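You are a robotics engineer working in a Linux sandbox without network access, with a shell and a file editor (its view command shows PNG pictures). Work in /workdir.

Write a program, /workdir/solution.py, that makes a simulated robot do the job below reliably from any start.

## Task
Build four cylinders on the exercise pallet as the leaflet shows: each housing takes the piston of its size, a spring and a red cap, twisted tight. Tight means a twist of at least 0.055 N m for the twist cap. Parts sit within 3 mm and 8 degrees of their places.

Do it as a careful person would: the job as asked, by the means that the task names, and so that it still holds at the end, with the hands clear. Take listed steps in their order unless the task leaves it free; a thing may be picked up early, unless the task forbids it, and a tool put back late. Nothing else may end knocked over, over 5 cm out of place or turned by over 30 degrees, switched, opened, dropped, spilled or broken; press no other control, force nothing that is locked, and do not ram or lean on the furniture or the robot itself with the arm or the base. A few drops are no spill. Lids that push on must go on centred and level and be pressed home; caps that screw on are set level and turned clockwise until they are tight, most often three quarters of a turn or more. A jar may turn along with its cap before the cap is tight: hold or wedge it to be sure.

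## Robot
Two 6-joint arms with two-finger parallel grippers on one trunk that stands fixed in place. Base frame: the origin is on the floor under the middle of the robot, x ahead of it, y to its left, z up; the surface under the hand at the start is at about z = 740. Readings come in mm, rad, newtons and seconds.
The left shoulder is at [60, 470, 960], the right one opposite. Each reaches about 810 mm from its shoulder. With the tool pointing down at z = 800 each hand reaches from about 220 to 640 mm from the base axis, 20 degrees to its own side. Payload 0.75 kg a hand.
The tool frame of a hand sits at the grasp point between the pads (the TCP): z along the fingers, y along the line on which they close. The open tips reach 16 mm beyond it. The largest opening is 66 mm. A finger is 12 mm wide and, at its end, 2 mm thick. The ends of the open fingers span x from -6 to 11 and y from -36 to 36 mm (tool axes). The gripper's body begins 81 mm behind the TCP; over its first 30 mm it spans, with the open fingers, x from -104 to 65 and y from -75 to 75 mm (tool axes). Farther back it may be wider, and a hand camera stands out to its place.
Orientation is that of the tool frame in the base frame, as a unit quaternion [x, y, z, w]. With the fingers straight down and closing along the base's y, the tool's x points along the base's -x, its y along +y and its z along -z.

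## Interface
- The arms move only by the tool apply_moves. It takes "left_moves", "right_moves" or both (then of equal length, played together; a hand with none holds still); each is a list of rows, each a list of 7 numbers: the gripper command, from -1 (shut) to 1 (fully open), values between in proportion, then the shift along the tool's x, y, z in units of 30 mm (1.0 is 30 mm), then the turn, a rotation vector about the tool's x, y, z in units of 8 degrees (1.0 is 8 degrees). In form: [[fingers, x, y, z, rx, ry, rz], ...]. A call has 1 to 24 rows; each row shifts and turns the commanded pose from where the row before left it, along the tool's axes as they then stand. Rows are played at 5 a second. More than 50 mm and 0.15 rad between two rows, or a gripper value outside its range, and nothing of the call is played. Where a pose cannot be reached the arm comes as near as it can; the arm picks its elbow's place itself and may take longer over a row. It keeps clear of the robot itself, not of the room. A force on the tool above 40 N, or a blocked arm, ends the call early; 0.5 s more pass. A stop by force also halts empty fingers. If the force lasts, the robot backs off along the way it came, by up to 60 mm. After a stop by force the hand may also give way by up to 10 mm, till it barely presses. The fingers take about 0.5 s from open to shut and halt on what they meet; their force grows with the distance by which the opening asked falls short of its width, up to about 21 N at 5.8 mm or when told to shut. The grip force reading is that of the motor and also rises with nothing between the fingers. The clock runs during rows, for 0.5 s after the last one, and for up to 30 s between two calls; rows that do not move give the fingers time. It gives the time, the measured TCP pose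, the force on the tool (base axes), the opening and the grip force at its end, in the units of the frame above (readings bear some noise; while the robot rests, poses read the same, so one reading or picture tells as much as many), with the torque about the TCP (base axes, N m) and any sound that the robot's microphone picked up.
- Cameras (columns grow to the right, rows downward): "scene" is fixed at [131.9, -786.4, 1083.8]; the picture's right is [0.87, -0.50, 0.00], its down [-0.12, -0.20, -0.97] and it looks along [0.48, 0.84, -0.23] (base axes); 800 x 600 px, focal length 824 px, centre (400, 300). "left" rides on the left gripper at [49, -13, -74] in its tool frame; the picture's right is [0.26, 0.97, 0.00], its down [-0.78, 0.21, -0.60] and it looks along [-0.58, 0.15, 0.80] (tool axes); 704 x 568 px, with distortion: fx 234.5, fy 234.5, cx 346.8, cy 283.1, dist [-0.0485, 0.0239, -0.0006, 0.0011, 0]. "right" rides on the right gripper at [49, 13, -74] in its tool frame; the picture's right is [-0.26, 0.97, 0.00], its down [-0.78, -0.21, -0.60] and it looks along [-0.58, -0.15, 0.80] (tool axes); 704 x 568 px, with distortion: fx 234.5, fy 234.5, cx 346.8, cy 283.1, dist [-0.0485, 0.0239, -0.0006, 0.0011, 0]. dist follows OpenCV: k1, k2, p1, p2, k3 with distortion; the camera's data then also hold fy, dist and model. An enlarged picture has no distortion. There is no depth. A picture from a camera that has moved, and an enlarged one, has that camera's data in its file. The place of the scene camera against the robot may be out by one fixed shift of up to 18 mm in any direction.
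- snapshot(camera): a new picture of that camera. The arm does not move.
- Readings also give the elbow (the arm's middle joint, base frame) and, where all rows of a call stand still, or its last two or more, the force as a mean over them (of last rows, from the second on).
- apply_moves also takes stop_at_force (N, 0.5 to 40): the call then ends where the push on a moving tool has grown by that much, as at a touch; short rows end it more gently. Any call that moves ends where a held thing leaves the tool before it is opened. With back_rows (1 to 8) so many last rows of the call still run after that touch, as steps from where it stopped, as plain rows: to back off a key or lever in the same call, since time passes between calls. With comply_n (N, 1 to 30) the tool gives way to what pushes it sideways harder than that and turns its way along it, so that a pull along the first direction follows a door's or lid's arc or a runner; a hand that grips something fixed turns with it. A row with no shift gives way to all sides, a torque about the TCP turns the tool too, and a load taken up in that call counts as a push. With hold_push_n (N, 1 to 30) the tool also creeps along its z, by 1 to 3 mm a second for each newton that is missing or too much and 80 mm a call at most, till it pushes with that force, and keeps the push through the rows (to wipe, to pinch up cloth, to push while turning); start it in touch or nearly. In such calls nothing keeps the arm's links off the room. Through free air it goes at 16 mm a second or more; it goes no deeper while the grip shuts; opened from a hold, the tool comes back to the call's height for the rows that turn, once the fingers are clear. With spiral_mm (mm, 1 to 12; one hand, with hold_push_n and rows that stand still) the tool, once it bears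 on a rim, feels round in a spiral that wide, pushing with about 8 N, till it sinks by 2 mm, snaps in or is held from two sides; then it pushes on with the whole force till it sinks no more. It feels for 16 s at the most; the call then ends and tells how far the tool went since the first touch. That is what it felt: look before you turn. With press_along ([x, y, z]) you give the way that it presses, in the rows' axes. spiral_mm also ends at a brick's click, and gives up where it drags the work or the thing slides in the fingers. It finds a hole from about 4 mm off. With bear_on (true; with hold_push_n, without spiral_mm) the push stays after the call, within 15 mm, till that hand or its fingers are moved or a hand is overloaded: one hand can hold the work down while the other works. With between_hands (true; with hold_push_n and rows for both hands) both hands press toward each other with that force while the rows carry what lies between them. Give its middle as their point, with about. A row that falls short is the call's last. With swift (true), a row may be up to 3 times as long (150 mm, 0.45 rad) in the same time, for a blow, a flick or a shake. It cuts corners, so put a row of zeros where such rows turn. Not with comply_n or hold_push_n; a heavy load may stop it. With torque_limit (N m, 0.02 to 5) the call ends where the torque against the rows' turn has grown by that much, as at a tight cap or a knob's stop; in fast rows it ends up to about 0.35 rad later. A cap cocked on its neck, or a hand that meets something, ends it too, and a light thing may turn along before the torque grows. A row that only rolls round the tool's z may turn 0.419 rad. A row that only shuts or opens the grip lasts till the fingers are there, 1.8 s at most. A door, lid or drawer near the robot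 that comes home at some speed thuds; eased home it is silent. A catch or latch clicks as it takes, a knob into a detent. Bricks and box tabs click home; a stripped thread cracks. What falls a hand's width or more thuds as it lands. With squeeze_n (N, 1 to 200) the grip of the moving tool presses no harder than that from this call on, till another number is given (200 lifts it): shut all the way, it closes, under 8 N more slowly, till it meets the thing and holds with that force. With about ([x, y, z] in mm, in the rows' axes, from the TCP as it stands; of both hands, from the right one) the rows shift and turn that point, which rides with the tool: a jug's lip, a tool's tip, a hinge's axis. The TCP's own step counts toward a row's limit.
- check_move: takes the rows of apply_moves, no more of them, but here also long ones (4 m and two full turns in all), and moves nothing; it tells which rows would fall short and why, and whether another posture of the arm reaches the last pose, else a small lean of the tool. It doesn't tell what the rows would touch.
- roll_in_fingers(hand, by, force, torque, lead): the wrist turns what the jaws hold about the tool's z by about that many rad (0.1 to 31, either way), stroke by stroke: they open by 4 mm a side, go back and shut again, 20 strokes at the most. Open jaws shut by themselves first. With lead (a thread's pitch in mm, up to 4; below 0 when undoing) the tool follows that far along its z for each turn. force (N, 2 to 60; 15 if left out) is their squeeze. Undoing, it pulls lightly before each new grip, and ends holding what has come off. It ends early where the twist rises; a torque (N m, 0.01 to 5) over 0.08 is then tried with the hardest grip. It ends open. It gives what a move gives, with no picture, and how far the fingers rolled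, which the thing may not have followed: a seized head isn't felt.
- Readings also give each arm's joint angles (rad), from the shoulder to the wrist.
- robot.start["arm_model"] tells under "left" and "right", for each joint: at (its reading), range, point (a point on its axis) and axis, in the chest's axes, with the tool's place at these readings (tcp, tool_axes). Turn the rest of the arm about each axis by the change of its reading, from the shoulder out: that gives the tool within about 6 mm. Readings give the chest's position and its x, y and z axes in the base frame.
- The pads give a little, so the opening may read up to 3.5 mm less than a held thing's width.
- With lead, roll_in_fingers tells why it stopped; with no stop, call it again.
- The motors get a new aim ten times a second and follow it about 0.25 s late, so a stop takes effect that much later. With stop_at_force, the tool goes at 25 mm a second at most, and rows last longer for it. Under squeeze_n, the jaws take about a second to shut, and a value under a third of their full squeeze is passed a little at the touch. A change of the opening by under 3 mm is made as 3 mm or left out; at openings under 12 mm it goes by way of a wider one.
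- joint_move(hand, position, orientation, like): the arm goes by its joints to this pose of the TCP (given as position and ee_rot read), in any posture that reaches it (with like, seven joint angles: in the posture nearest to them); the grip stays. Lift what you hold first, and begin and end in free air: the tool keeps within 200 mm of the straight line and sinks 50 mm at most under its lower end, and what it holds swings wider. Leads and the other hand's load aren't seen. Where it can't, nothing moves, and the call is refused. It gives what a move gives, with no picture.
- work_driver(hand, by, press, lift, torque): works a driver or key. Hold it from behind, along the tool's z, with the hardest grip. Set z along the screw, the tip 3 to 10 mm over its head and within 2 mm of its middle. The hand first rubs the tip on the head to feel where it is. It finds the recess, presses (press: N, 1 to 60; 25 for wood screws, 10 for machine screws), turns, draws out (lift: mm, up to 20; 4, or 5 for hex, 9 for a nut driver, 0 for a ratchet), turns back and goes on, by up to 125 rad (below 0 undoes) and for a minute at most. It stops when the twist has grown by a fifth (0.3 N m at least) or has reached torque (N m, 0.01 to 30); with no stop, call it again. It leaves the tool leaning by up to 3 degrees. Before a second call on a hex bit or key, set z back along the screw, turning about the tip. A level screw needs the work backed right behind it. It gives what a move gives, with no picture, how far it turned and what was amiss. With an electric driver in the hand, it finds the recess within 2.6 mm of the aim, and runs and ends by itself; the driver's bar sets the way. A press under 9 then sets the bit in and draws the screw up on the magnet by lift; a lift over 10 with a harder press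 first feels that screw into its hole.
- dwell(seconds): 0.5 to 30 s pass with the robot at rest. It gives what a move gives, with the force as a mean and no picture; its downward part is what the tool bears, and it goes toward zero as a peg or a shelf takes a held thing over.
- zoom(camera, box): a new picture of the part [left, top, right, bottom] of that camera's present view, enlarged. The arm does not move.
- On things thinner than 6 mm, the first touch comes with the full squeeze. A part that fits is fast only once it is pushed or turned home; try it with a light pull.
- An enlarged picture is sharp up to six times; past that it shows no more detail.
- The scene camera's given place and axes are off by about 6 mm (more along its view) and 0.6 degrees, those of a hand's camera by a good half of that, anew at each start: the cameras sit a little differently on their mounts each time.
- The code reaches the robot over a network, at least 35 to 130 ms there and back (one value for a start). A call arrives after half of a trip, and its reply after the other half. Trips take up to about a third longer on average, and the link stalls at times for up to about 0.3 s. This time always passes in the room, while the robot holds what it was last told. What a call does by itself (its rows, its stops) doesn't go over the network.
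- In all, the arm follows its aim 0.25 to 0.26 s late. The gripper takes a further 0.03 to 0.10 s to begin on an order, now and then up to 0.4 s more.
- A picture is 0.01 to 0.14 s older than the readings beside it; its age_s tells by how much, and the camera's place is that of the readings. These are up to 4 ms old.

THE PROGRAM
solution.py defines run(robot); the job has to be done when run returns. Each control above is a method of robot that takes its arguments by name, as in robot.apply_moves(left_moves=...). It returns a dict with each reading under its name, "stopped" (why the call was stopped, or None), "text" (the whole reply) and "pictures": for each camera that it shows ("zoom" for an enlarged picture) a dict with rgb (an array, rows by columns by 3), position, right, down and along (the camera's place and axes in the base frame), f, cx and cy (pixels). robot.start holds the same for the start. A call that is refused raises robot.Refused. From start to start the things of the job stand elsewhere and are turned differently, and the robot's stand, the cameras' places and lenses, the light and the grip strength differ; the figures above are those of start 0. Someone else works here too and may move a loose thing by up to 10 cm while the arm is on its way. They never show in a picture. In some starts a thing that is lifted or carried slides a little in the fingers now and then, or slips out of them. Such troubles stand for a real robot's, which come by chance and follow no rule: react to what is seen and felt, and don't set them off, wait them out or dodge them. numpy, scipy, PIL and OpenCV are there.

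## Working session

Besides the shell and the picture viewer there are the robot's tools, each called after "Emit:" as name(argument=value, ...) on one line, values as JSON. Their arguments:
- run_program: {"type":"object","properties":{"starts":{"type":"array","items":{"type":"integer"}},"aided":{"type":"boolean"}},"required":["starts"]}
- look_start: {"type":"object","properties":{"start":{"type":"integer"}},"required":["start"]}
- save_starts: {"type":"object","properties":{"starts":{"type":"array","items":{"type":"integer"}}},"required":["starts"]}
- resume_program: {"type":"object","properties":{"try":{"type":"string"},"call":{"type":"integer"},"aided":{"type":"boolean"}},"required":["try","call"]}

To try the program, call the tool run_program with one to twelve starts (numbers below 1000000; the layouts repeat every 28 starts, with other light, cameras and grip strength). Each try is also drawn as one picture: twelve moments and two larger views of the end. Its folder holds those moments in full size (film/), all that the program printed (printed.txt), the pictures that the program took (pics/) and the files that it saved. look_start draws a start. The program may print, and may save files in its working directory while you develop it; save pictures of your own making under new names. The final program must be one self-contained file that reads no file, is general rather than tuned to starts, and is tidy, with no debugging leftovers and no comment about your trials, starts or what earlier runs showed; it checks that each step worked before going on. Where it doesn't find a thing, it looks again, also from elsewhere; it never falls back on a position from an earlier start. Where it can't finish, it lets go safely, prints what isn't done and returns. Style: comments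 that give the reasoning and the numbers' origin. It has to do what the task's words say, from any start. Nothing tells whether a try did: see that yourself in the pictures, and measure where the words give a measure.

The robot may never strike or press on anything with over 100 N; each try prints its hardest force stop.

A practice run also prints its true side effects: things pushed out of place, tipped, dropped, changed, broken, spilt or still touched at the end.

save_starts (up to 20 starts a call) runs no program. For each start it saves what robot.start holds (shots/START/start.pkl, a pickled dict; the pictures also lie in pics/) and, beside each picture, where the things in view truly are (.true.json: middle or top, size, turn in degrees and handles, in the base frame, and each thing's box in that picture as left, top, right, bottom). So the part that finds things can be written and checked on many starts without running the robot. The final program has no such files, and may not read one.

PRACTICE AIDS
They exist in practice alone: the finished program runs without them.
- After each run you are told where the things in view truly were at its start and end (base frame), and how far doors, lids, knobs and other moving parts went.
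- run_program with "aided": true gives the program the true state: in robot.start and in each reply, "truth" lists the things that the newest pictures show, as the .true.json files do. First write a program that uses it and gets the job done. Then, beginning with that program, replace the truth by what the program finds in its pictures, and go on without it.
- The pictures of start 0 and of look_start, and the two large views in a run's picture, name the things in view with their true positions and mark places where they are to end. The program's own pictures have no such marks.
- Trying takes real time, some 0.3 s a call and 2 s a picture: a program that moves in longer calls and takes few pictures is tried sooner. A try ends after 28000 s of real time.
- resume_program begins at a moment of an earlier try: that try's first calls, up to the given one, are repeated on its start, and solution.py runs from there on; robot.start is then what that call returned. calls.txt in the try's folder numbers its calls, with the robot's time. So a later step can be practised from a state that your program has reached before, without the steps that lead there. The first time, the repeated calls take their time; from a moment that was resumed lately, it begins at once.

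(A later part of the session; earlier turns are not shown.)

Emit:
run_program(starts=[378,379,380,381,382,383,384,385,386,387,388,389])

```text
start 378: the program ran to its end; ended at 1305 s after 807 calls; force stops 0; side effects: none; picture: runs/074_start378/film.png
truly, at the start (base frame, mm): narrow housing middle [454.0, 283.0, 758.0], turned -128.0 degrees; narrow piston middle [479.0, 352.0, 760.0], turned -155.0 degrees; piston spring middle [536.0, -167.0, 756.0], turned 127.0 degrees; wide housing middle [481.0, 410.0, 760.0], turned -139.0 degrees; wide piston middle [699.0, 332.0, 747.0], turned -109.0 degrees; wide housing middle [558.0, 407.0, 760.0], turned -28.0 degrees; wide piston middle [611.0, 212.0, 760.0], turned -62.0 degrees; piston spring middle [492.0, -227.0, 756.0], turned 18.0 degrees; wide housing middle [606.0, 307.0, 760.0], turned 104.0 degrees; wide piston middle [641.0, 422.0, 760.0], turned -168.0 degrees; piston spring middle [462.0, -308.0, 756.0], turned -162.0 degrees; twist cap middle [606.0, -144.0, 762.0], turned -90.0 degrees; twist cap middle [606.0, -213.0, 762.0], turned -65.0 degrees; twist cap middle [606.0, -283.0, 762.0], turned -40.0 degrees; twist cap middle [606.0, -352.0, 762.0], turned -15.0 degrees; exercise pallet middle [520.0, 35.0, 772.0], turned -90.0 degrees
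truly, at the end (base frame, mm): narrow housing middle [577.0, 68.0, 801.0], turned 15.0 degrees; wide housing middle [576.0, 0.0, 801.0], turned -36.0 degrees; wide housing middle [465.0, 2.0, 801.0], turned -75.0 degrees; wide housing middle [466.0, 69.0, 801.0], turned 82.0 degrees; wide piston middle [465.0, 2.0, 804.0], turned 144.0 degrees; twist cap middle [577.0, 68.0, 814.0], turned -75.0 degrees; twist cap middle [576.0, 0.0, 814.0], turned -42.0 degrees; twist cap middle [466.0, 69.0, 814.0], turned -39.0 degrees; twist cap middle [465.0, 2.0, 814.0], turned -39.0 degrees; hose plug middle [498.0, -422.0, 746.0], turned -90.0 degrees; hose plug middle [498.0, -458.0, 746.0], turned 90.0 degrees; hose plug middle [498.0, -487.0, 746.0], turned -90.0 degrees; hose plug middle [498.0, 492.0, 746.0], turned 90.0 degrees; housing board middle [567.0, 309.0, 744.0], turned -92.0 degrees; cap board middle [563.0, -247.0, 753.0], turned -90.0 degrees; hose plug middle [498.0, -523.0, 746.0], turned 90.0 degrees
The far left cylinder is built; its cap took 0.10 N m.
The far right cylinder is built; its cap took 0.09 N m.
The near left cylinder is built; its cap took 0.13 N m.
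The near right cylinder is built; its cap took 0.16 N m.

start 379: the program ran to its end; ended at 1418 s after 902 calls; force stops 0; side effects: none; picture: runs/074_start379/film.png
truly, at the start (base frame, mm): narrow housing middle [640.0, 268.0, 760.0], turned 87.0 degrees; narrow piston middle [553.0, 278.0, 760.0], turned -25.0 degrees; piston spring middle [463.0, -393.0, 747.0], turned 175.0 degrees; wide housing middle [460.0, 388.0, 759.0], turned 180.0 degrees; wide piston middle [434.0, 433.0, 747.0], turned 109.0 degrees; piston spring middle [552.0, -350.0, 756.0], turned 163.0 degrees; wide housing middle [608.0, 344.0, 760.0], turned 4.0 degrees; wide piston middle [551.0, 467.0, 747.0], turned 7.0 degrees; wide housing middle [533.0, 222.0, 760.0], turned 15.0 degrees; wide piston middle [482.0, 198.0, 760.0], turned 84.0 degrees; piston spring middle [519.0, -282.0, 756.0], turned -142.0 degrees; twist cap middle [604.0, -123.0, 762.0], turned -89.0 degrees; twist cap middle [605.0, -193.0, 762.0], turned -64.0 degrees; twist cap middle [606.0, -262.0, 762.0], turned -39.0 degrees; twist cap middle [608.0, -332.0, 762.0], turned -14.0 degrees; exercise pallet middle [520.0, 35.0, 772.0], turned -90.0 degrees
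truly, at the end (base frame, mm): narrow housing middle [576.0, 68.0, 801.0], turned 42.0 degrees; wide housing middle [576.0, 2.0, 801.0], turned 32.0 degrees; wide housing middle [465.0, 2.0, 801.0], turned -54.0 degrees; wide piston middle [466.0, 2.0, 804.0], turned 67.0 degrees; wide housing middle [466.0, 70.0, 801.0], turned -20.0 degrees; twist cap middle [466.0, 70.0, 814.0], turned -132.0 degrees; twist cap middle [576.0, 2.0, 814.0], turned -162.0 degrees; twist cap middle [576.0, 68.0, 814.0], turned -39.0 degrees; twist cap middle [465.0, 2.0, 814.0], turned -33.0 degrees; hose plug middle [498.0, -422.0, 746.0], turned -90.0 degrees; hose plug middle [498.0, 492.0, 746.0], turned 90.0 degrees; housing board middle [565.0, 300.0, 744.0], turned -90.0 degrees; cap board middle [562.0, -228.0, 753.0], turned -89.0 degrees; hose plug middle [498.0, -523.0, 746.0], turned 90.0 degrees; hose plug middle [498.0, 528.0, 746.0], turned -90.0 degrees; hose plug middle [498.0, 557.0, 746.0], turned 90.0 degrees
The far left cylinder is built; its cap took 0.08 N m.
The far right cylinder is built; its cap took 0.07 N m.
The near left cylinder is built; its cap took 0.08 N m.
The near right cylinder is built; its cap took 0.12 N m.

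start 380: the program ran to its end; ended at 1154 s after 756 calls; force stops 0; side effects: none; picture: runs/074_start380/film.png
truly, at the start (base frame, mm): narrow housing middle [623.0, 308.0, 760.0], turned -153.0 degrees; narrow piston middle [691.0, 430.0, 746.0], turned -102.0 degrees; piston spring middle [670.0, -266.0, 747.0], turned -90.0 degrees; wide housing middle [592.0, 227.0, 760.0], turned 88.0 degrees; wide piston middle [452.0, 282.0, 755.0], turned 106.0 degrees; piston spring middle [480.0, -181.0, 756.0], turned 141.0 degrees; wide housing middle [492.0, 412.0, 760.0], turned 49.0 degrees; wide piston middle [561.0, 338.0, 760.0], turned -104.0 degrees; piston spring middle [460.0, -317.0, 756.0], turned 16.0 degrees; wide housing middle [503.0, 215.0, 760.0], turned 161.0 degrees; wide piston middle [469.0, 321.0, 760.0], turned -169.0 degrees; piston spring middle [503.0, -304.0, 756.0], turned -39.0 degrees; twist cap middle [597.0, -126.0, 762.0], turned -90.0 degrees; twist cap middle [598.0, -196.0, 762.0], turned -65.0 degrees; twist cap middle [598.0, -266.0, 762.0], turned -40.0 degrees; twist cap middle [598.0, -335.0, 762.0], turned -15.0 degrees
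truly, at the end (base frame, mm): narrow housing middle [575.0, 69.0, 801.0], turned 179.0 degrees; narrow piston middle [575.0, 69.0, 804.0], turned -164.0 degrees; wide housing middle [576.0, 1.0, 801.0], turned 8.0 degrees; wide housing middle [465.0, 2.0, 801.0], turned -20.0 degrees; wide piston middle [464.0, 2.0, 804.0], turned -164.0 degrees; wide housing middle [465.0, 70.0, 801.0], turned 125.0 degrees; twist cap middle [575.0, 69.0, 814.0], turned -126.0 degrees; twist cap middle [576.0, 1.0, 814.0], turned -68.0 degrees; twist cap middle [465.0, 70.0, 814.0], turned -31.0 degrees; twist cap middle [465.0, 2.0, 814.0], turned -19.0 degrees; hose plug middle [498.0, -422.0, 746.0], turned -90.0 degrees; housing board middle [563.0, 301.0, 744.0], turned -87.0 degrees; hose plug middle [498.0, 492.0, 746.0], turned 90.0 degrees; cap board middle [557.0, -230.0, 753.0], turned -90.0 degrees; hose plug middle [498.0, 528.0, 746.0], turned -90.0 degrees; hose plug middle [498.0, 557.0, 746.0], turned 90.0 degrees
The far left cylinder is built; its cap took 0.08 N m.
The far right cylinder is built; its cap took 0.11 N m.
The near left cylinder is built; its cap took 0.08 N m.
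The near right cylinder is built; its cap took 0.19 N m.

start 381: the program ran to its end; ended at 1077 s after 717 calls; force stops 0; side effects: none; picture: runs/074_start381/film.png
truly, at the start (base frame, mm): narrow housing middle [634.0, 345.0, 760.0], turned -45.0 degrees; narrow piston middle [482.0, 318.0, 760.0], turned -82.0 degrees; piston spring middle [481.0, -115.0, 756.0], turned 17.0 degrees; wide housing middle [664.0, 236.0, 760.0], turned -171.0 degrees; wide piston middle [525.0, 482.0, 760.0], turned -93.0 degrees; piston spring middle [680.0, -275.0, 747.0], turned -90.0 degrees; wide housing middle [637.0, 436.0, 760.0], turned -42.0 degrees; wide piston middle [593.0, 280.0, 760.0], turned -134.0 degrees; piston spring middle [497.0, -209.0, 756.0], turned 129.0 degrees; wide housing middle [453.0, 386.0, 758.0], turned 128.0 degrees; wide piston middle [474.0, 466.0, 760.0], turned 62.0 degrees; piston spring middle [445.0, -297.0, 747.0], turned 91.0 degrees; twist cap middle [610.0, -76.0, 762.0], turned -90.0 degrees; twist cap middle [610.0, -145.0, 762.0], turned -65.0 degrees; twist cap middle [610.0, -215.0, 762.0], turned -40.0 degrees; twist cap middle [610.0, -284.0, 762.0], turned -15.0 degrees
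truly, at the end (base frame, mm): narrow housing middle [575.0, 118.0, 801.0], turned -72.0 degrees; wide housing middle [576.0, 49.0, 801.0], turned 172.0 degrees; wide piston middle [466.0, 51.0, 804.0], turned -126.0 degrees; wide housing middle [465.0, 51.0, 801.0], turned -80.0 degrees; wide housing middle [464.0, 118.0, 801.0], turned -124.0 degrees; twist cap middle [575.0, 118.0, 814.0], turned -89.0 degrees; twist cap middle [576.0, 49.0, 814.0], turned -37.0 degrees; twist cap middle [464.0, 118.0, 814.0], turned -125.0 degrees; twist cap middle [465.0, 51.0, 814.0], turned -14.0 degrees; hose plug middle [498.0, -372.0, 746.0], turned -90.0 degrees; hose plug middle [498.0, -408.0, 746.0], turned 90.0 degrees; hose plug middle [498.0, -437.0, 746.0], turned -90.0 degrees; housing board middle [565.0, 350.0, 744.0], turned -88.0 degrees; hose plug middle [498.0, 542.0, 746.0], turned 90.0 degrees; air hose middle [601.0, -390.0, 743.0]; cap board middle [566.0, -178.0, 753.0], turned -90.0 degrees
The far left cylinder is built; its cap took 0.07 N m.
The far right cylinder is built; its cap took 0.14 N m.
The near left cylinder is built; its cap took 0.12 N m.
The near right cylinder is built; its cap took 0.07 N m.

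start 382: the program ran to its end; ended at 960 s after 638 calls; force stops 0; side effects: none; picture: runs/074_start382/film.png
truly, at the start (base frame, mm): narrow housing middle [502.0, 360.0, 760.0], turned -46.0 degrees; narrow piston middle [594.0, 382.0, 760.0], turned 28.0 degrees; piston spring middle [472.0, -170.0, 756.0], turned 125.0 degrees; wide housing middle [477.0, 448.0, 759.0], turned -90.0 degrees; wide piston middle [517.0, 229.0, 760.0], turned 136.0 degrees; piston spring middle [527.0, -140.0, 756.0], turned 163.0 degrees; wide housing middle [570.0, 445.0, 759.0], turned -40.0 degrees; wide piston middle [646.0, 233.0, 760.0], turned 85.0 degrees; piston spring middle [502.0, -296.0, 756.0], turned 71.0 degrees; wide housing middle [456.0, 274.0, 758.0], turned -93.0 degrees; wide piston middle [613.0, 163.0, 760.0], turned 82.0 degrees; piston spring middle [499.0, -259.0, 756.0], turned 171.0 degrees; twist cap middle [612.0, -133.0, 762.0], turned -93.0 degrees; twist cap middle [608.0, -203.0, 762.0], turned -68.0 degrees; twist cap middle [604.0, -272.0, 762.0], turned -43.0 degrees; twist cap middle [601.0, -342.0, 762.0], turned -18.0 degrees
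truly, at the end (base frame, mm): narrow housing middle [576.0, 68.0, 801.0], turned -121.0 degrees; narrow piston middle [577.0, 68.0, 804.0], turned -36.0 degrees; wide housing middle [577.0, 1.0, 801.0], turned 131.0 degrees; wide piston middle [577.0, 1.0, 804.0], turned 40.0 degrees; wide housing middle [466.0, 1.0, 801.0], turned 168.0 degrees; wide piston middle [466.0, 1.0, 804.0], turned 44.0 degrees; wide housing middle [465.0, 68.0, 801.0], turned 27.0 degrees; twist cap middle [576.0, 68.0, 814.0], turned -76.0 degrees; twist cap middle [577.0, 1.0, 814.0], turned -91.0 degrees; twist cap middle [465.0, 68.0, 814.0], turned -80.0 degrees; twist cap middle [466.0, 1.0, 814.0], turned -41.0 degrees; hose plug middle [498.0, -422.0, 746.0], turned -90.0 degrees; housing board middle [565.0, 300.0, 744.0], turned -90.0 degrees; hose plug middle [498.0, 492.0, 746.0], turned 90.0 degrees; cap board middle [565.0, -231.0, 753.0], turned -93.0 degrees; hose plug middle [498.0, 528.0, 746.0], turned -90.0 degrees
The far left cylinder is built; its cap took 0.15 N m.
The far right cylinder is built; its cap took 0.10 N m.
The near left cylinder is built; its cap took 0.11 N m.
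The near right cylinder is built; its cap took 0.13 N m.

start 383: the program ran to its end; ended at 1037 s after 468 calls; force stops 0; side effects: none; picture: runs/074_start383/film.png
truly, at the start (base frame, mm): narrow housing middle [677.0, 424.0, 758.0], turned 78.0 degrees; narrow piston middle [575.0, 334.0, 760.0], turned 157.0 degrees; piston spring middle [537.0, -163.0, 756.0], turned -171.0 degrees; wide housing middle [471.0, 260.0, 760.0], turned 130.0 degrees; wide piston middle [611.0, 395.0, 760.0], turned 62.0 degrees; piston spring middle [525.0, -195.0, 756.0], turned -90.0 degrees; wide housing middle [578.0, 451.0, 758.0], turned -103.0 degrees; wide piston middle [646.0, 131.0, 747.0], turned -164.0 degrees; piston spring middle [431.0, -230.0, 748.0], turned 154.0 degrees; wide housing middle [624.0, 339.0, 760.0], turned -79.0 degrees; wide piston middle [472.0, 200.0, 760.0], turned -71.0 degrees; piston spring middle [492.0, -283.0, 756.0], turned 82.0 degrees; twist cap middle [610.0, -126.0, 762.0], turned -90.0 degrees; twist cap middle [610.0, -195.0, 762.0], turned -65.0 degrees; twist cap middle [610.0, -265.0, 762.0], turned -40.0 degrees; twist cap middle [610.0, -334.0, 762.0], turned -15.0 degrees
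truly, at the end (base frame, mm): narrow housing middle [576.0, 68.0, 801.0], turned 40.0 degrees; narrow piston middle [576.0, 68.0, 804.0], turned 166.0 degrees; piston spring middle [537.0, -163.0, 756.0], turned -171.0 degrees; wide housing middle [576.0, -1.0, 801.0], turned -107.0 degrees; wide piston middle [466.0, 68.0, 804.0], turned 25.0 degrees; piston spring middle [525.0, -195.0, 756.0], turned -90.0 degrees; wide housing middle [465.0, 0.0, 801.0], turned 117.0 degrees; wide piston middle [645.0, 105.0, 747.0], turned -68.0 degrees; piston spring middle [431.0, -230.0, 748.0], turned 154.0 degrees; wide housing middle [466.0, 68.0, 801.0], turned -107.0 degrees; wide piston middle [576.0, 0.0, 804.0], turned 23.0 degrees; piston spring middle [492.0, -283.0, 756.0], turned 82.0 degrees; twist cap middle [610.0, -126.0, 762.0], turned -90.0 degrees; twist cap middle [610.0, -195.0, 762.0], turned -65.0 degrees; twist cap middle [610.0, -265.0, 762.0], turned -40.0 degrees; twist cap middle [610.0, -334.0, 762.0], turned -15.0 degrees
Stopped: the blue piston would not go into the near right pocket.
Not done: the far left cylinder lacks its black spring, red cap.
Not done: the far right cylinder lacks its black spring, red cap.
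Not done: the near left cylinder lacks its black spring, red cap.
Not done: the near right cylinder lacks its blue piston, black spring, red cap.

start 384: the program ran to its end; ended at 1122 s after 699 calls; force stops 0; side effects: none; picture: runs/074_start384/film.png
truly, at the start (base frame, mm): narrow housing middle [476.0, 233.0, 760.0], turned -30.0 degrees; narrow piston middle [538.0, 219.0, 760.0], turned -113.0 degrees; piston spring middle [493.0, -356.0, 756.0], turned 85.0 degrees; wide housing middle [629.0, 331.0, 760.0], turned -106.0 degrees; wide piston middle [602.0, 205.0, 760.0], turned 97.0 degrees; piston spring middle [558.0, -238.0, 756.0], turned 76.0 degrees; wide housing middle [519.0, 300.0, 760.0], turned 64.0 degrees; wide piston middle [509.0, 352.0, 760.0], turned 26.0 degrees; piston spring middle [518.0, -238.0, 756.0], turned 115.0 degrees; wide housing middle [601.0, 401.0, 760.0], turned -37.0 degrees; piston spring middle [409.0, -239.0, 748.0], turned -122.0 degrees; twist cap middle [623.0, -131.0, 762.0], turned -94.0 degrees; twist cap middle [618.0, -200.0, 762.0], turned -69.0 degrees; twist cap middle [613.0, -270.0, 762.0], turned -44.0 degrees; twist cap middle [609.0, -339.0, 762.0], turned -19.0 degrees; exercise pallet middle [520.0, 35.0, 772.0], turned -90.0 degrees
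truly, at the end (base frame, mm): narrow housing middle [577.0, 67.0, 801.0], turned 91.0 degrees; narrow piston middle [576.0, 67.0, 804.0], turned -97.0 degrees; wide housing middle [576.0, 0.0, 801.0], turned 162.0 degrees; wide piston middle [576.0, 0.0, 804.0], turned 12.0 degrees; piston spring middle [465.0, 69.0, 804.0], turned 87.0 degrees; wide housing middle [465.0, 68.0, 801.0], turned 32.0 degrees; wide piston middle [465.0, 68.0, 804.0], turned -23.0 degrees; piston spring middle [577.0, 1.0, 804.0], turned 92.0 degrees; wide housing middle [465.0, 1.0, 801.0], turned -77.0 degrees; wide piston middle [465.0, 1.0, 804.0], turned -71.0 degrees; twist cap middle [577.0, 67.0, 814.0], turned 13.0 degrees; twist cap middle [576.0, 0.0, 814.0], turned -84.0 degrees; twist cap middle [465.0, 68.0, 814.0], turned -85.0 degrees; twist cap middle [465.0, 1.0, 814.0], turned -36.0 degrees; hose plug middle [498.0, -422.0, 746.0], turned -90.0 degrees; hose plug middle [498.0, -458.0, 746.0], turned 90.0 degrees
The far left cylinder is built; its cap took 0.11 N m.
The far right cylinder is built; its cap took 0.11 N m.
The near left cylinder is built; its cap took 0.13 N m.
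The near right cylinder is built; its cap took 0.07 N m.

start 385: the program ran to its end; ended at 1003 s after 683 calls; force stops 0; side effects: none; picture: runs/074_start385/film.png
truly, at the start (base frame, mm): narrow housing middle [647.0, 351.0, 760.0], turned 176.0 degrees; narrow piston middle [477.0, 212.0, 760.0], turned 134.0 degrees; piston spring middle [561.0, -116.0, 756.0], turned -121.0 degrees; wide housing middle [473.0, 418.0, 760.0], turned -101.0 degrees; wide piston middle [592.0, 427.0, 760.0], turned -7.0 degrees; piston spring middle [685.0, -167.0, 747.0], turned -92.0 degrees; wide housing middle [650.0, 427.0, 760.0], turned 28.0 degrees; wide piston middle [489.0, 280.0, 760.0], turned 44.0 degrees; piston spring middle [525.0, -265.0, 756.0], turned -90.0 degrees; wide housing middle [669.0, 148.0, 757.0], turned 166.0 degrees; wide piston middle [548.0, 230.0, 760.0], turned -64.0 degrees; piston spring middle [413.0, -303.0, 748.0], turned 71.0 degrees; twist cap middle [610.0, -126.0, 762.0], turned -90.0 degrees; twist cap middle [610.0, -195.0, 762.0], turned -65.0 degrees; twist cap middle [610.0, -265.0, 762.0], turned -40.0 degrees; twist cap middle [610.0, -334.0, 762.0], turned -15.0 degrees
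truly, at the end (base frame, mm): narrow housing middle [576.0, 68.0, 801.0], turned 146.0 degrees; wide housing middle [576.0, 0.0, 801.0], turned -21.0 degrees; wide piston middle [466.0, 1.0, 804.0], turned -65.0 degrees; wide housing middle [465.0, 1.0, 801.0], turned -31.0 degrees; wide housing middle [466.0, 69.0, 801.0], turned 159.0 degrees; twist cap middle [576.0, 68.0, 814.0], turned -124.0 degrees; twist cap middle [576.0, 0.0, 814.0], turned -137.0 degrees; twist cap middle [466.0, 69.0, 814.0], turned -77.0 degrees; twist cap middle [465.0, 1.0, 814.0], turned -34.0 degrees; hose plug middle [498.0, -422.0, 746.0], turned -90.0 degrees; hose plug middle [498.0, 492.0, 746.0], turned 90.0 degrees; housing board middle [565.0, 300.0, 744.0], turned -90.0 degrees; cap board middle [570.0, -227.0, 753.0], turned -90.0 degrees; hose plug middle [498.0, 528.0, 746.0], turned -90.0 degrees; hose plug middle [498.0, 557.0, 746.0], turned 90.0 degrees; air hose middle [601.0, -440.0, 743.0]
The far left cylinder is built; its cap took 0.13 N m.
The far right cylinder is built; its cap took 0.08 N m.
The near left cylinder is built; its cap took 0.13 N m.
The near right cylinder is built; its cap took 0.12 N m.

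start 386: the program ran to its end; ended at 1182 s after 746 calls; force stops 0; side effects: none; picture: runs/074_start386/film.png
truly, at the start (base frame, mm): narrow housing middle [543.0, 267.0, 760.0], turned -53.0 degrees; narrow piston middle [662.0, 263.0, 760.0], turned 38.0 degrees; piston spring middle [520.0, -157.0, 756.0], turned 7.0 degrees; wide housing middle [481.0, 198.0, 760.0], turned 168.0 degrees; wide piston middle [696.0, 191.0, 747.0], turned -104.0 degrees; piston spring middle [551.0, -303.0, 756.0], turned 2.0 degrees; wide housing middle [580.0, 387.0, 760.0], turned 136.0 degrees; wide piston middle [625.0, 260.0, 760.0], turned 22.0 degrees; piston spring middle [511.0, -276.0, 756.0], turned 132.0 degrees; wide housing middle [469.0, 377.0, 760.0], turned 53.0 degrees; wide piston middle [484.0, 326.0, 760.0], turned 90.0 degrees; piston spring middle [403.0, -237.0, 748.0], turned -34.0 degrees; twist cap middle [613.0, -127.0, 762.0], turned -88.0 degrees; twist cap middle [616.0, -196.0, 762.0], turned -63.0 degrees; twist cap middle [619.0, -266.0, 762.0], turned -38.0 degrees; twist cap middle [622.0, -335.0, 762.0], turned -13.0 degrees
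truly, at the end (base frame, mm): narrow housing middle [577.0, 68.0, 801.0], turned -96.0 degrees; narrow piston middle [577.0, 68.0, 804.0], turned 17.0 degrees; piston spring middle [578.0, 67.0, 804.0], turned 52.0 degrees; wide housing middle [575.0, -1.0, 801.0], turned -171.0 degrees; wide piston middle [465.0, 2.0, 804.0], turned 126.0 degrees; piston spring middle [467.0, 68.0, 804.0], turned 38.0 degrees; wide housing middle [465.0, 1.0, 801.0], turned 97.0 degrees; wide piston middle [466.0, 68.0, 804.0], turned -23.0 degrees; wide housing middle [465.0, 69.0, 801.0], turned 6.0 degrees; twist cap middle [577.0, 68.0, 814.0], turned -60.0 degrees; twist cap middle [575.0, -1.0, 814.0], turned -136.0 degrees; twist cap middle [465.0, 69.0, 814.0], turned -61.0 degrees; twist cap middle [465.0, 1.0, 814.0], turned -32.0 degrees; hose plug middle [498.0, -422.0, 746.0], turned -90.0 degrees; hose plug middle [498.0, 492.0, 746.0], turned 90.0 degrees; housing board middle [565.0, 300.0, 744.0], turned -90.0 degrees
The far left cylinder is built; its cap took 0.12 N m.
Not sure: the far right cap is on and was turned, but not felt to be tight.
The near left cylinder is built; its cap took 0.07 N m.
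The near right cylinder is built; its cap took 0.09 N m.

start 387: the program ran to its end; ended at 1352 s after 507 calls; force stops 0; side effects: none; picture: runs/074_start387/film.png
truly, at the start (base frame, mm): narrow housing middle [546.0, 386.0, 760.0], turned -140.0 degrees; narrow piston middle [649.0, 131.0, 746.0], turned -35.0 degrees; piston spring middle [531.0, -138.0, 756.0], turned 134.0 degrees; wide housing middle [615.0, 407.0, 760.0], turned -127.0 degrees; wide piston middle [676.0, 330.0, 755.0], turned -132.0 degrees; piston spring middle [539.0, -245.0, 756.0], turned 10.0 degrees; wide housing middle [454.0, 367.0, 758.0], turned -90.0 degrees; wide piston middle [517.0, 186.0, 760.0], turned -85.0 degrees; piston spring middle [395.0, -330.0, 748.0], turned 47.0 degrees; wide housing middle [455.0, 434.0, 758.0], turned 70.0 degrees; wide piston middle [489.0, 292.0, 760.0], turned -169.0 degrees; piston spring middle [481.0, -216.0, 756.0], turned 107.0 degrees; twist cap middle [610.0, -126.0, 762.0], turned -90.0 degrees; twist cap middle [610.0, -195.0, 762.0], turned -65.0 degrees; twist cap middle [610.0, -265.0, 762.0], turned -40.0 degrees; twist cap middle [610.0, -335.0, 762.0], turned -15.0 degrees
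truly, at the end (base frame, mm): narrow housing middle [577.0, 68.0, 801.0], turned 153.0 degrees; narrow piston middle [636.0, 114.0, 746.0], turned -143.0 degrees; piston spring middle [531.0, -138.0, 756.0], turned 134.0 degrees; wide housing middle [576.0, 0.0, 801.0], turned 145.0 degrees; wide piston middle [676.0, 330.0, 755.0], turned -132.0 degrees; piston spring middle [539.0, -245.0, 756.0], turned 10.0 degrees; piston spring middle [395.0, -330.0, 748.0], turned 47.0 degrees; piston spring middle [481.0, -216.0, 756.0], turned 107.0 degrees; twist cap middle [610.0, -126.0, 762.0], turned -90.0 degrees; twist cap middle [610.0, -195.0, 762.0], turned -65.0 degrees; twist cap middle [610.0, -265.0, 762.0], turned -40.0 degrees; twist cap middle [610.0, -335.0, 762.0], turned -15.0 degrees; hose plug middle [498.0, -422.0, 746.0], turned -90.0 degrees; hose plug middle [498.0, -458.0, 746.0], turned 90.0 degrees; hose plug middle [498.0, -487.0, 746.0], turned -90.0 degrees; hose plug middle [498.0, 492.0, 746.0], turned 90.0 degrees
Stopped: the brass piston would not go into the far left pocket.
Not done: the far left cylinder lacks its brass piston, black spring, red cap.
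Not done: the far right cylinder lacks its blue piston, black spring, red cap.
Not done: the near left cylinder lacks its blue piston, black spring, red cap.
Not done: the near right cylinder lacks its blue piston, black spring, red cap.

start 388: the program ran to its end; ended at 1727 s after 1100 calls; force stops 0; side effects: none; picture: runs/074_start388/film.png
truly, at the start (base frame, mm): narrow housing middle [660.0, 329.0, 760.0], turned -78.0 degrees; narrow piston middle [673.0, 159.0, 752.0], turned -110.0 degrees; piston spring middle [486.0, -155.0, 756.0], turned -53.0 degrees; wide housing middle [471.0, 448.0, 758.0], turned 98.0 degrees; wide piston middle [550.0, 271.0, 760.0], turned 82.0 degrees; piston spring middle [540.0, -152.0, 756.0], turned -46.0 degrees; wide housing middle [454.0, 325.0, 758.0], turned 128.0 degrees; wide piston middle [663.0, 421.0, 760.0], turned 104.0 degrees; piston spring middle [521.0, -234.0, 756.0], turned 147.0 degrees; wide housing middle [580.0, 431.0, 760.0], turned -102.0 degrees; wide piston middle [580.0, 195.0, 760.0], turned -14.0 degrees; piston spring middle [491.0, -298.0, 756.0], turned -110.0 degrees; twist cap middle [604.0, -129.0, 762.0], turned -88.0 degrees; twist cap middle [607.0, -199.0, 762.0], turned -63.0 degrees; twist cap middle [610.0, -268.0, 762.0], turned -38.0 degrees; twist cap middle [612.0, -338.0, 762.0], turned -13.0 degrees
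truly, at the end (base frame, mm): narrow housing middle [577.0, 67.0, 801.0], turned -107.0 degrees; wide housing middle [576.0, 0.0, 801.0], turned -49.0 degrees; wide piston middle [487.0, 35.0, 808.0], turned 64.0 degrees; wide housing middle [487.0, 34.0, 805.0], turned -121.0 degrees; wide piston middle [464.0, 1.0, 804.0], turned 68.0 degrees; piston spring middle [487.0, 36.0, 808.0], turned 156.0 degrees; wide housing middle [464.0, 0.0, 801.0], turned -137.0 degrees; piston spring middle [465.0, 1.0, 804.0], turned -93.0 degrees; twist cap middle [577.0, 67.0, 814.0], turned -54.0 degrees; twist cap middle [576.0, 0.0, 814.0], turned -93.0 degrees; twist cap middle [465.0, 70.0, 793.0], turned -78.0 degrees; twist cap middle [345.0, 97.0, 744.0], turned 17.0 degrees; hose plug middle [498.0, -422.0, 746.0], turned -90.0 degrees; hose plug middle [498.0, -458.0, 746.0], turned 90.0 degrees; hose plug middle [498.0, 492.0, 746.0], turned 90.0 degrees; hose plug middle [498.0, -487.0, 746.0], turned -90.0 degrees
Stopped: the red cap would not go into the near left pocket.
The far left cylinder is built; its cap took 0.07 N m.
The far right cylinder is built; its cap took 0.07 N m.
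Not done: the near left cylinder lacks its red cap.
Not done: the near right cylinder lacks its red cap.

start 389: the program ran to its end; ended at 996 s after 679 calls; force stops 0; side effects: none; picture: runs/074_start389/film.png
truly, at the start (base frame, mm): narrow housing middle [523.0, 283.0, 760.0], turned 7.0 degrees; narrow piston middle [688.0, 176.0, 746.0], turned -89.0 degrees; piston spring middle [493.0, -126.0, 756.0], turned -25.0 degrees; wide housing middle [610.0, 195.0, 760.0], turned -50.0 degrees; wide piston middle [487.0, 336.0, 760.0], turned -61.0 degrees; piston spring middle [476.0, -367.0, 756.0], turned 32.0 degrees; wide housing middle [476.0, 415.0, 760.0], turned 81.0 degrees; wide piston middle [654.0, 357.0, 760.0], turned -85.0 degrees; piston spring middle [460.0, -237.0, 756.0], turned 49.0 degrees; wide housing middle [610.0, 265.0, 760.0], turned 30.0 degrees; wide piston middle [493.0, 194.0, 760.0], turned 73.0 degrees; piston spring middle [522.0, -218.0, 756.0], turned -160.0 degrees; twist cap middle [603.0, -133.0, 762.0], turned -92.0 degrees; twist cap middle [601.0, -202.0, 762.0], turned -67.0 degrees; twist cap middle [599.0, -272.0, 762.0], turned -42.0 degrees; twist cap middle [597.0, -341.0, 762.0], turned -17.0 degrees
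truly, at the end (base frame, mm): narrow housing middle [577.0, 68.0, 801.0], turned -55.0 degrees; wide housing middle [576.0, 0.0, 801.0], turned -95.0 degrees; wide housing middle [465.0, 1.0, 801.0], turned -20.0 degrees; wide piston middle [465.0, 2.0, 804.0], turned -134.0 degrees; wide housing middle [466.0, 69.0, 801.0], turned -6.0 degrees; twist cap middle [577.0, 68.0, 814.0], turned -93.0 degrees; twist cap middle [576.0, 0.0, 814.0], turned -44.0 degrees; twist cap middle [466.0, 69.0, 814.0], turned -40.0 degrees; twist cap middle [465.0, 1.0, 814.0], turned -64.0 degrees; hose plug middle [498.0, -422.0, 746.0], turned -90.0 degrees; hose plug middle [498.0, 492.0, 746.0], turned 90.0 degrees; housing board middle [565.0, 300.0, 744.0], turned -90.0 degrees; cap board middle [556.0, -231.0, 753.0], turned -91.0 degrees; hose plug middle [498.0, 528.0, 746.0], turned -90.0 degrees; hose plug middle [498.0, 557.0, 746.0], turned 90.0 degrees; air hose middle [601.0, -440.0, 743.0]
The far left cylinder is built; its cap took 0.13 N m.
The far right cylinder is built; its cap took 0.15 N m.
The near left cylinder is built; its cap took 0.15 N m.
The near right cylinder is built; its cap took 0.12 N m.
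```

```bash
cd /workdir; ls; wc -l src/*.py; for s in 383 387 388; do echo == $s; cat runs/074_start$s/printed.txt; ls runs/074_start$s | head; ls runs/074_start$s/pics | wc -l; done
```

```text
L.sh
__pycache__
bench.py
bench2.py
build.py
cal.py
crop.py
dev.py
devrun.py
dv.py
e1.py
e2.py
e3.py
e4.py
e45.py
e47.py
e48.py
e72.py
ed.py
ends.py
exp.py
final.py
go.sh
kin_t.py
lg.sh
lst.py
mk.py
montage.py
o0.txt
o1.txt
off.pkl
old
ov.py
pics
runs
shots
sm.sh
sol_065.py
sol_073.py
sol_074.py
solution.py
src
src_bak_044
src_bak_049
src_bak_050
src_bak_051
src_bak_054
src_bak_060
src_bak_062
src_bak_065
src_bak_066
src_bak_070
src_bak_073
src_bak_074
st.py
start0
t1.py
t10.py
t100.py
t101.py
t102.py
t11.py
t12.py
t13.py
t14.py
t15.py
t16.py
t17.py
t18.py
t19.py
t2.py
t20.py
t21.py
t22.py
t3.py
t30.py
t31.py
t32.py
t33.py
t34.py
t35.py
t4.py
t40.py
t41.py
t44.py
t49.py
t5.py
t50.py
t6.py
t60.py
t61.py
t62.py
t63.py
t64.py
t65.py
t66.py
t67.py
t68.py
t7.py
t70.py
t71.pkl
t71.py
t72.py
t73.py
t74.py
t75.py
t76.py
t77.py
t78.py
t79.py
t8.py
t80.py
t81.py
t82.py
t83.py
t84.py
t85.py
t86.py
t87.py
t88.py
t89.py
t9.py
t90.py
t91.py
t92.py
t93.py
t94.py
t95.py
t96.py
t97.py
t98.py
t99.py
tw.py
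tw2.py
tw3.py
unused.py
v
vis.py
vt.py
x1.py
x2.py
x3.py
  115 src/a_base.py
  310 src/b_vision.py
  158 src/c_parts.py
  280 src/d_arm.py
   66 src/e_room.py
  155 src/f_finding.py
  133 src/g_calibration.py
  210 src/h_planning.py
  536 src/i_job.py
 1963 total
== 383
Stopped: the blue piston would not go into the near right pocket.
Not done: the far left cylinder lacks its black spring, red cap.
Not done: the far right cylinder lacks its black spring, red cap.
Not done: the near left cylinder lacks its black spring, red cap.
Not done: the near right cylinder lacks its blue piston, black spring, red cap.
calls.txt
film
film.png
pics
printed.txt
solution.py
398
== 387
Stopped: the brass piston would not go into the far left pocket.
Not done: the far left cylinder lacks its brass piston, black spring, red cap.
Not done: the far right cylinder lacks its blue piston, black spring, red cap.
Not done: the near left cylinder lacks its blue piston, black spring, red cap.
Not done: the near right cylinder lacks its blue piston, black spring, red cap.
calls.txt
film
film.png
pics
printed.txt
solution.py
522
== 388
Stopped: the red cap would not go into the near left pocket.
The far left cylinder is built; its cap took 0.07 N m.
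The far right cylinder is built; its cap took 0.07 N m.
Not done: the near left cylinder lacks its red cap.
Not done: the near right cylinder lacks its red cap.
calls.txt
film
film.png
pics
printed.txt
solution.py
740
```

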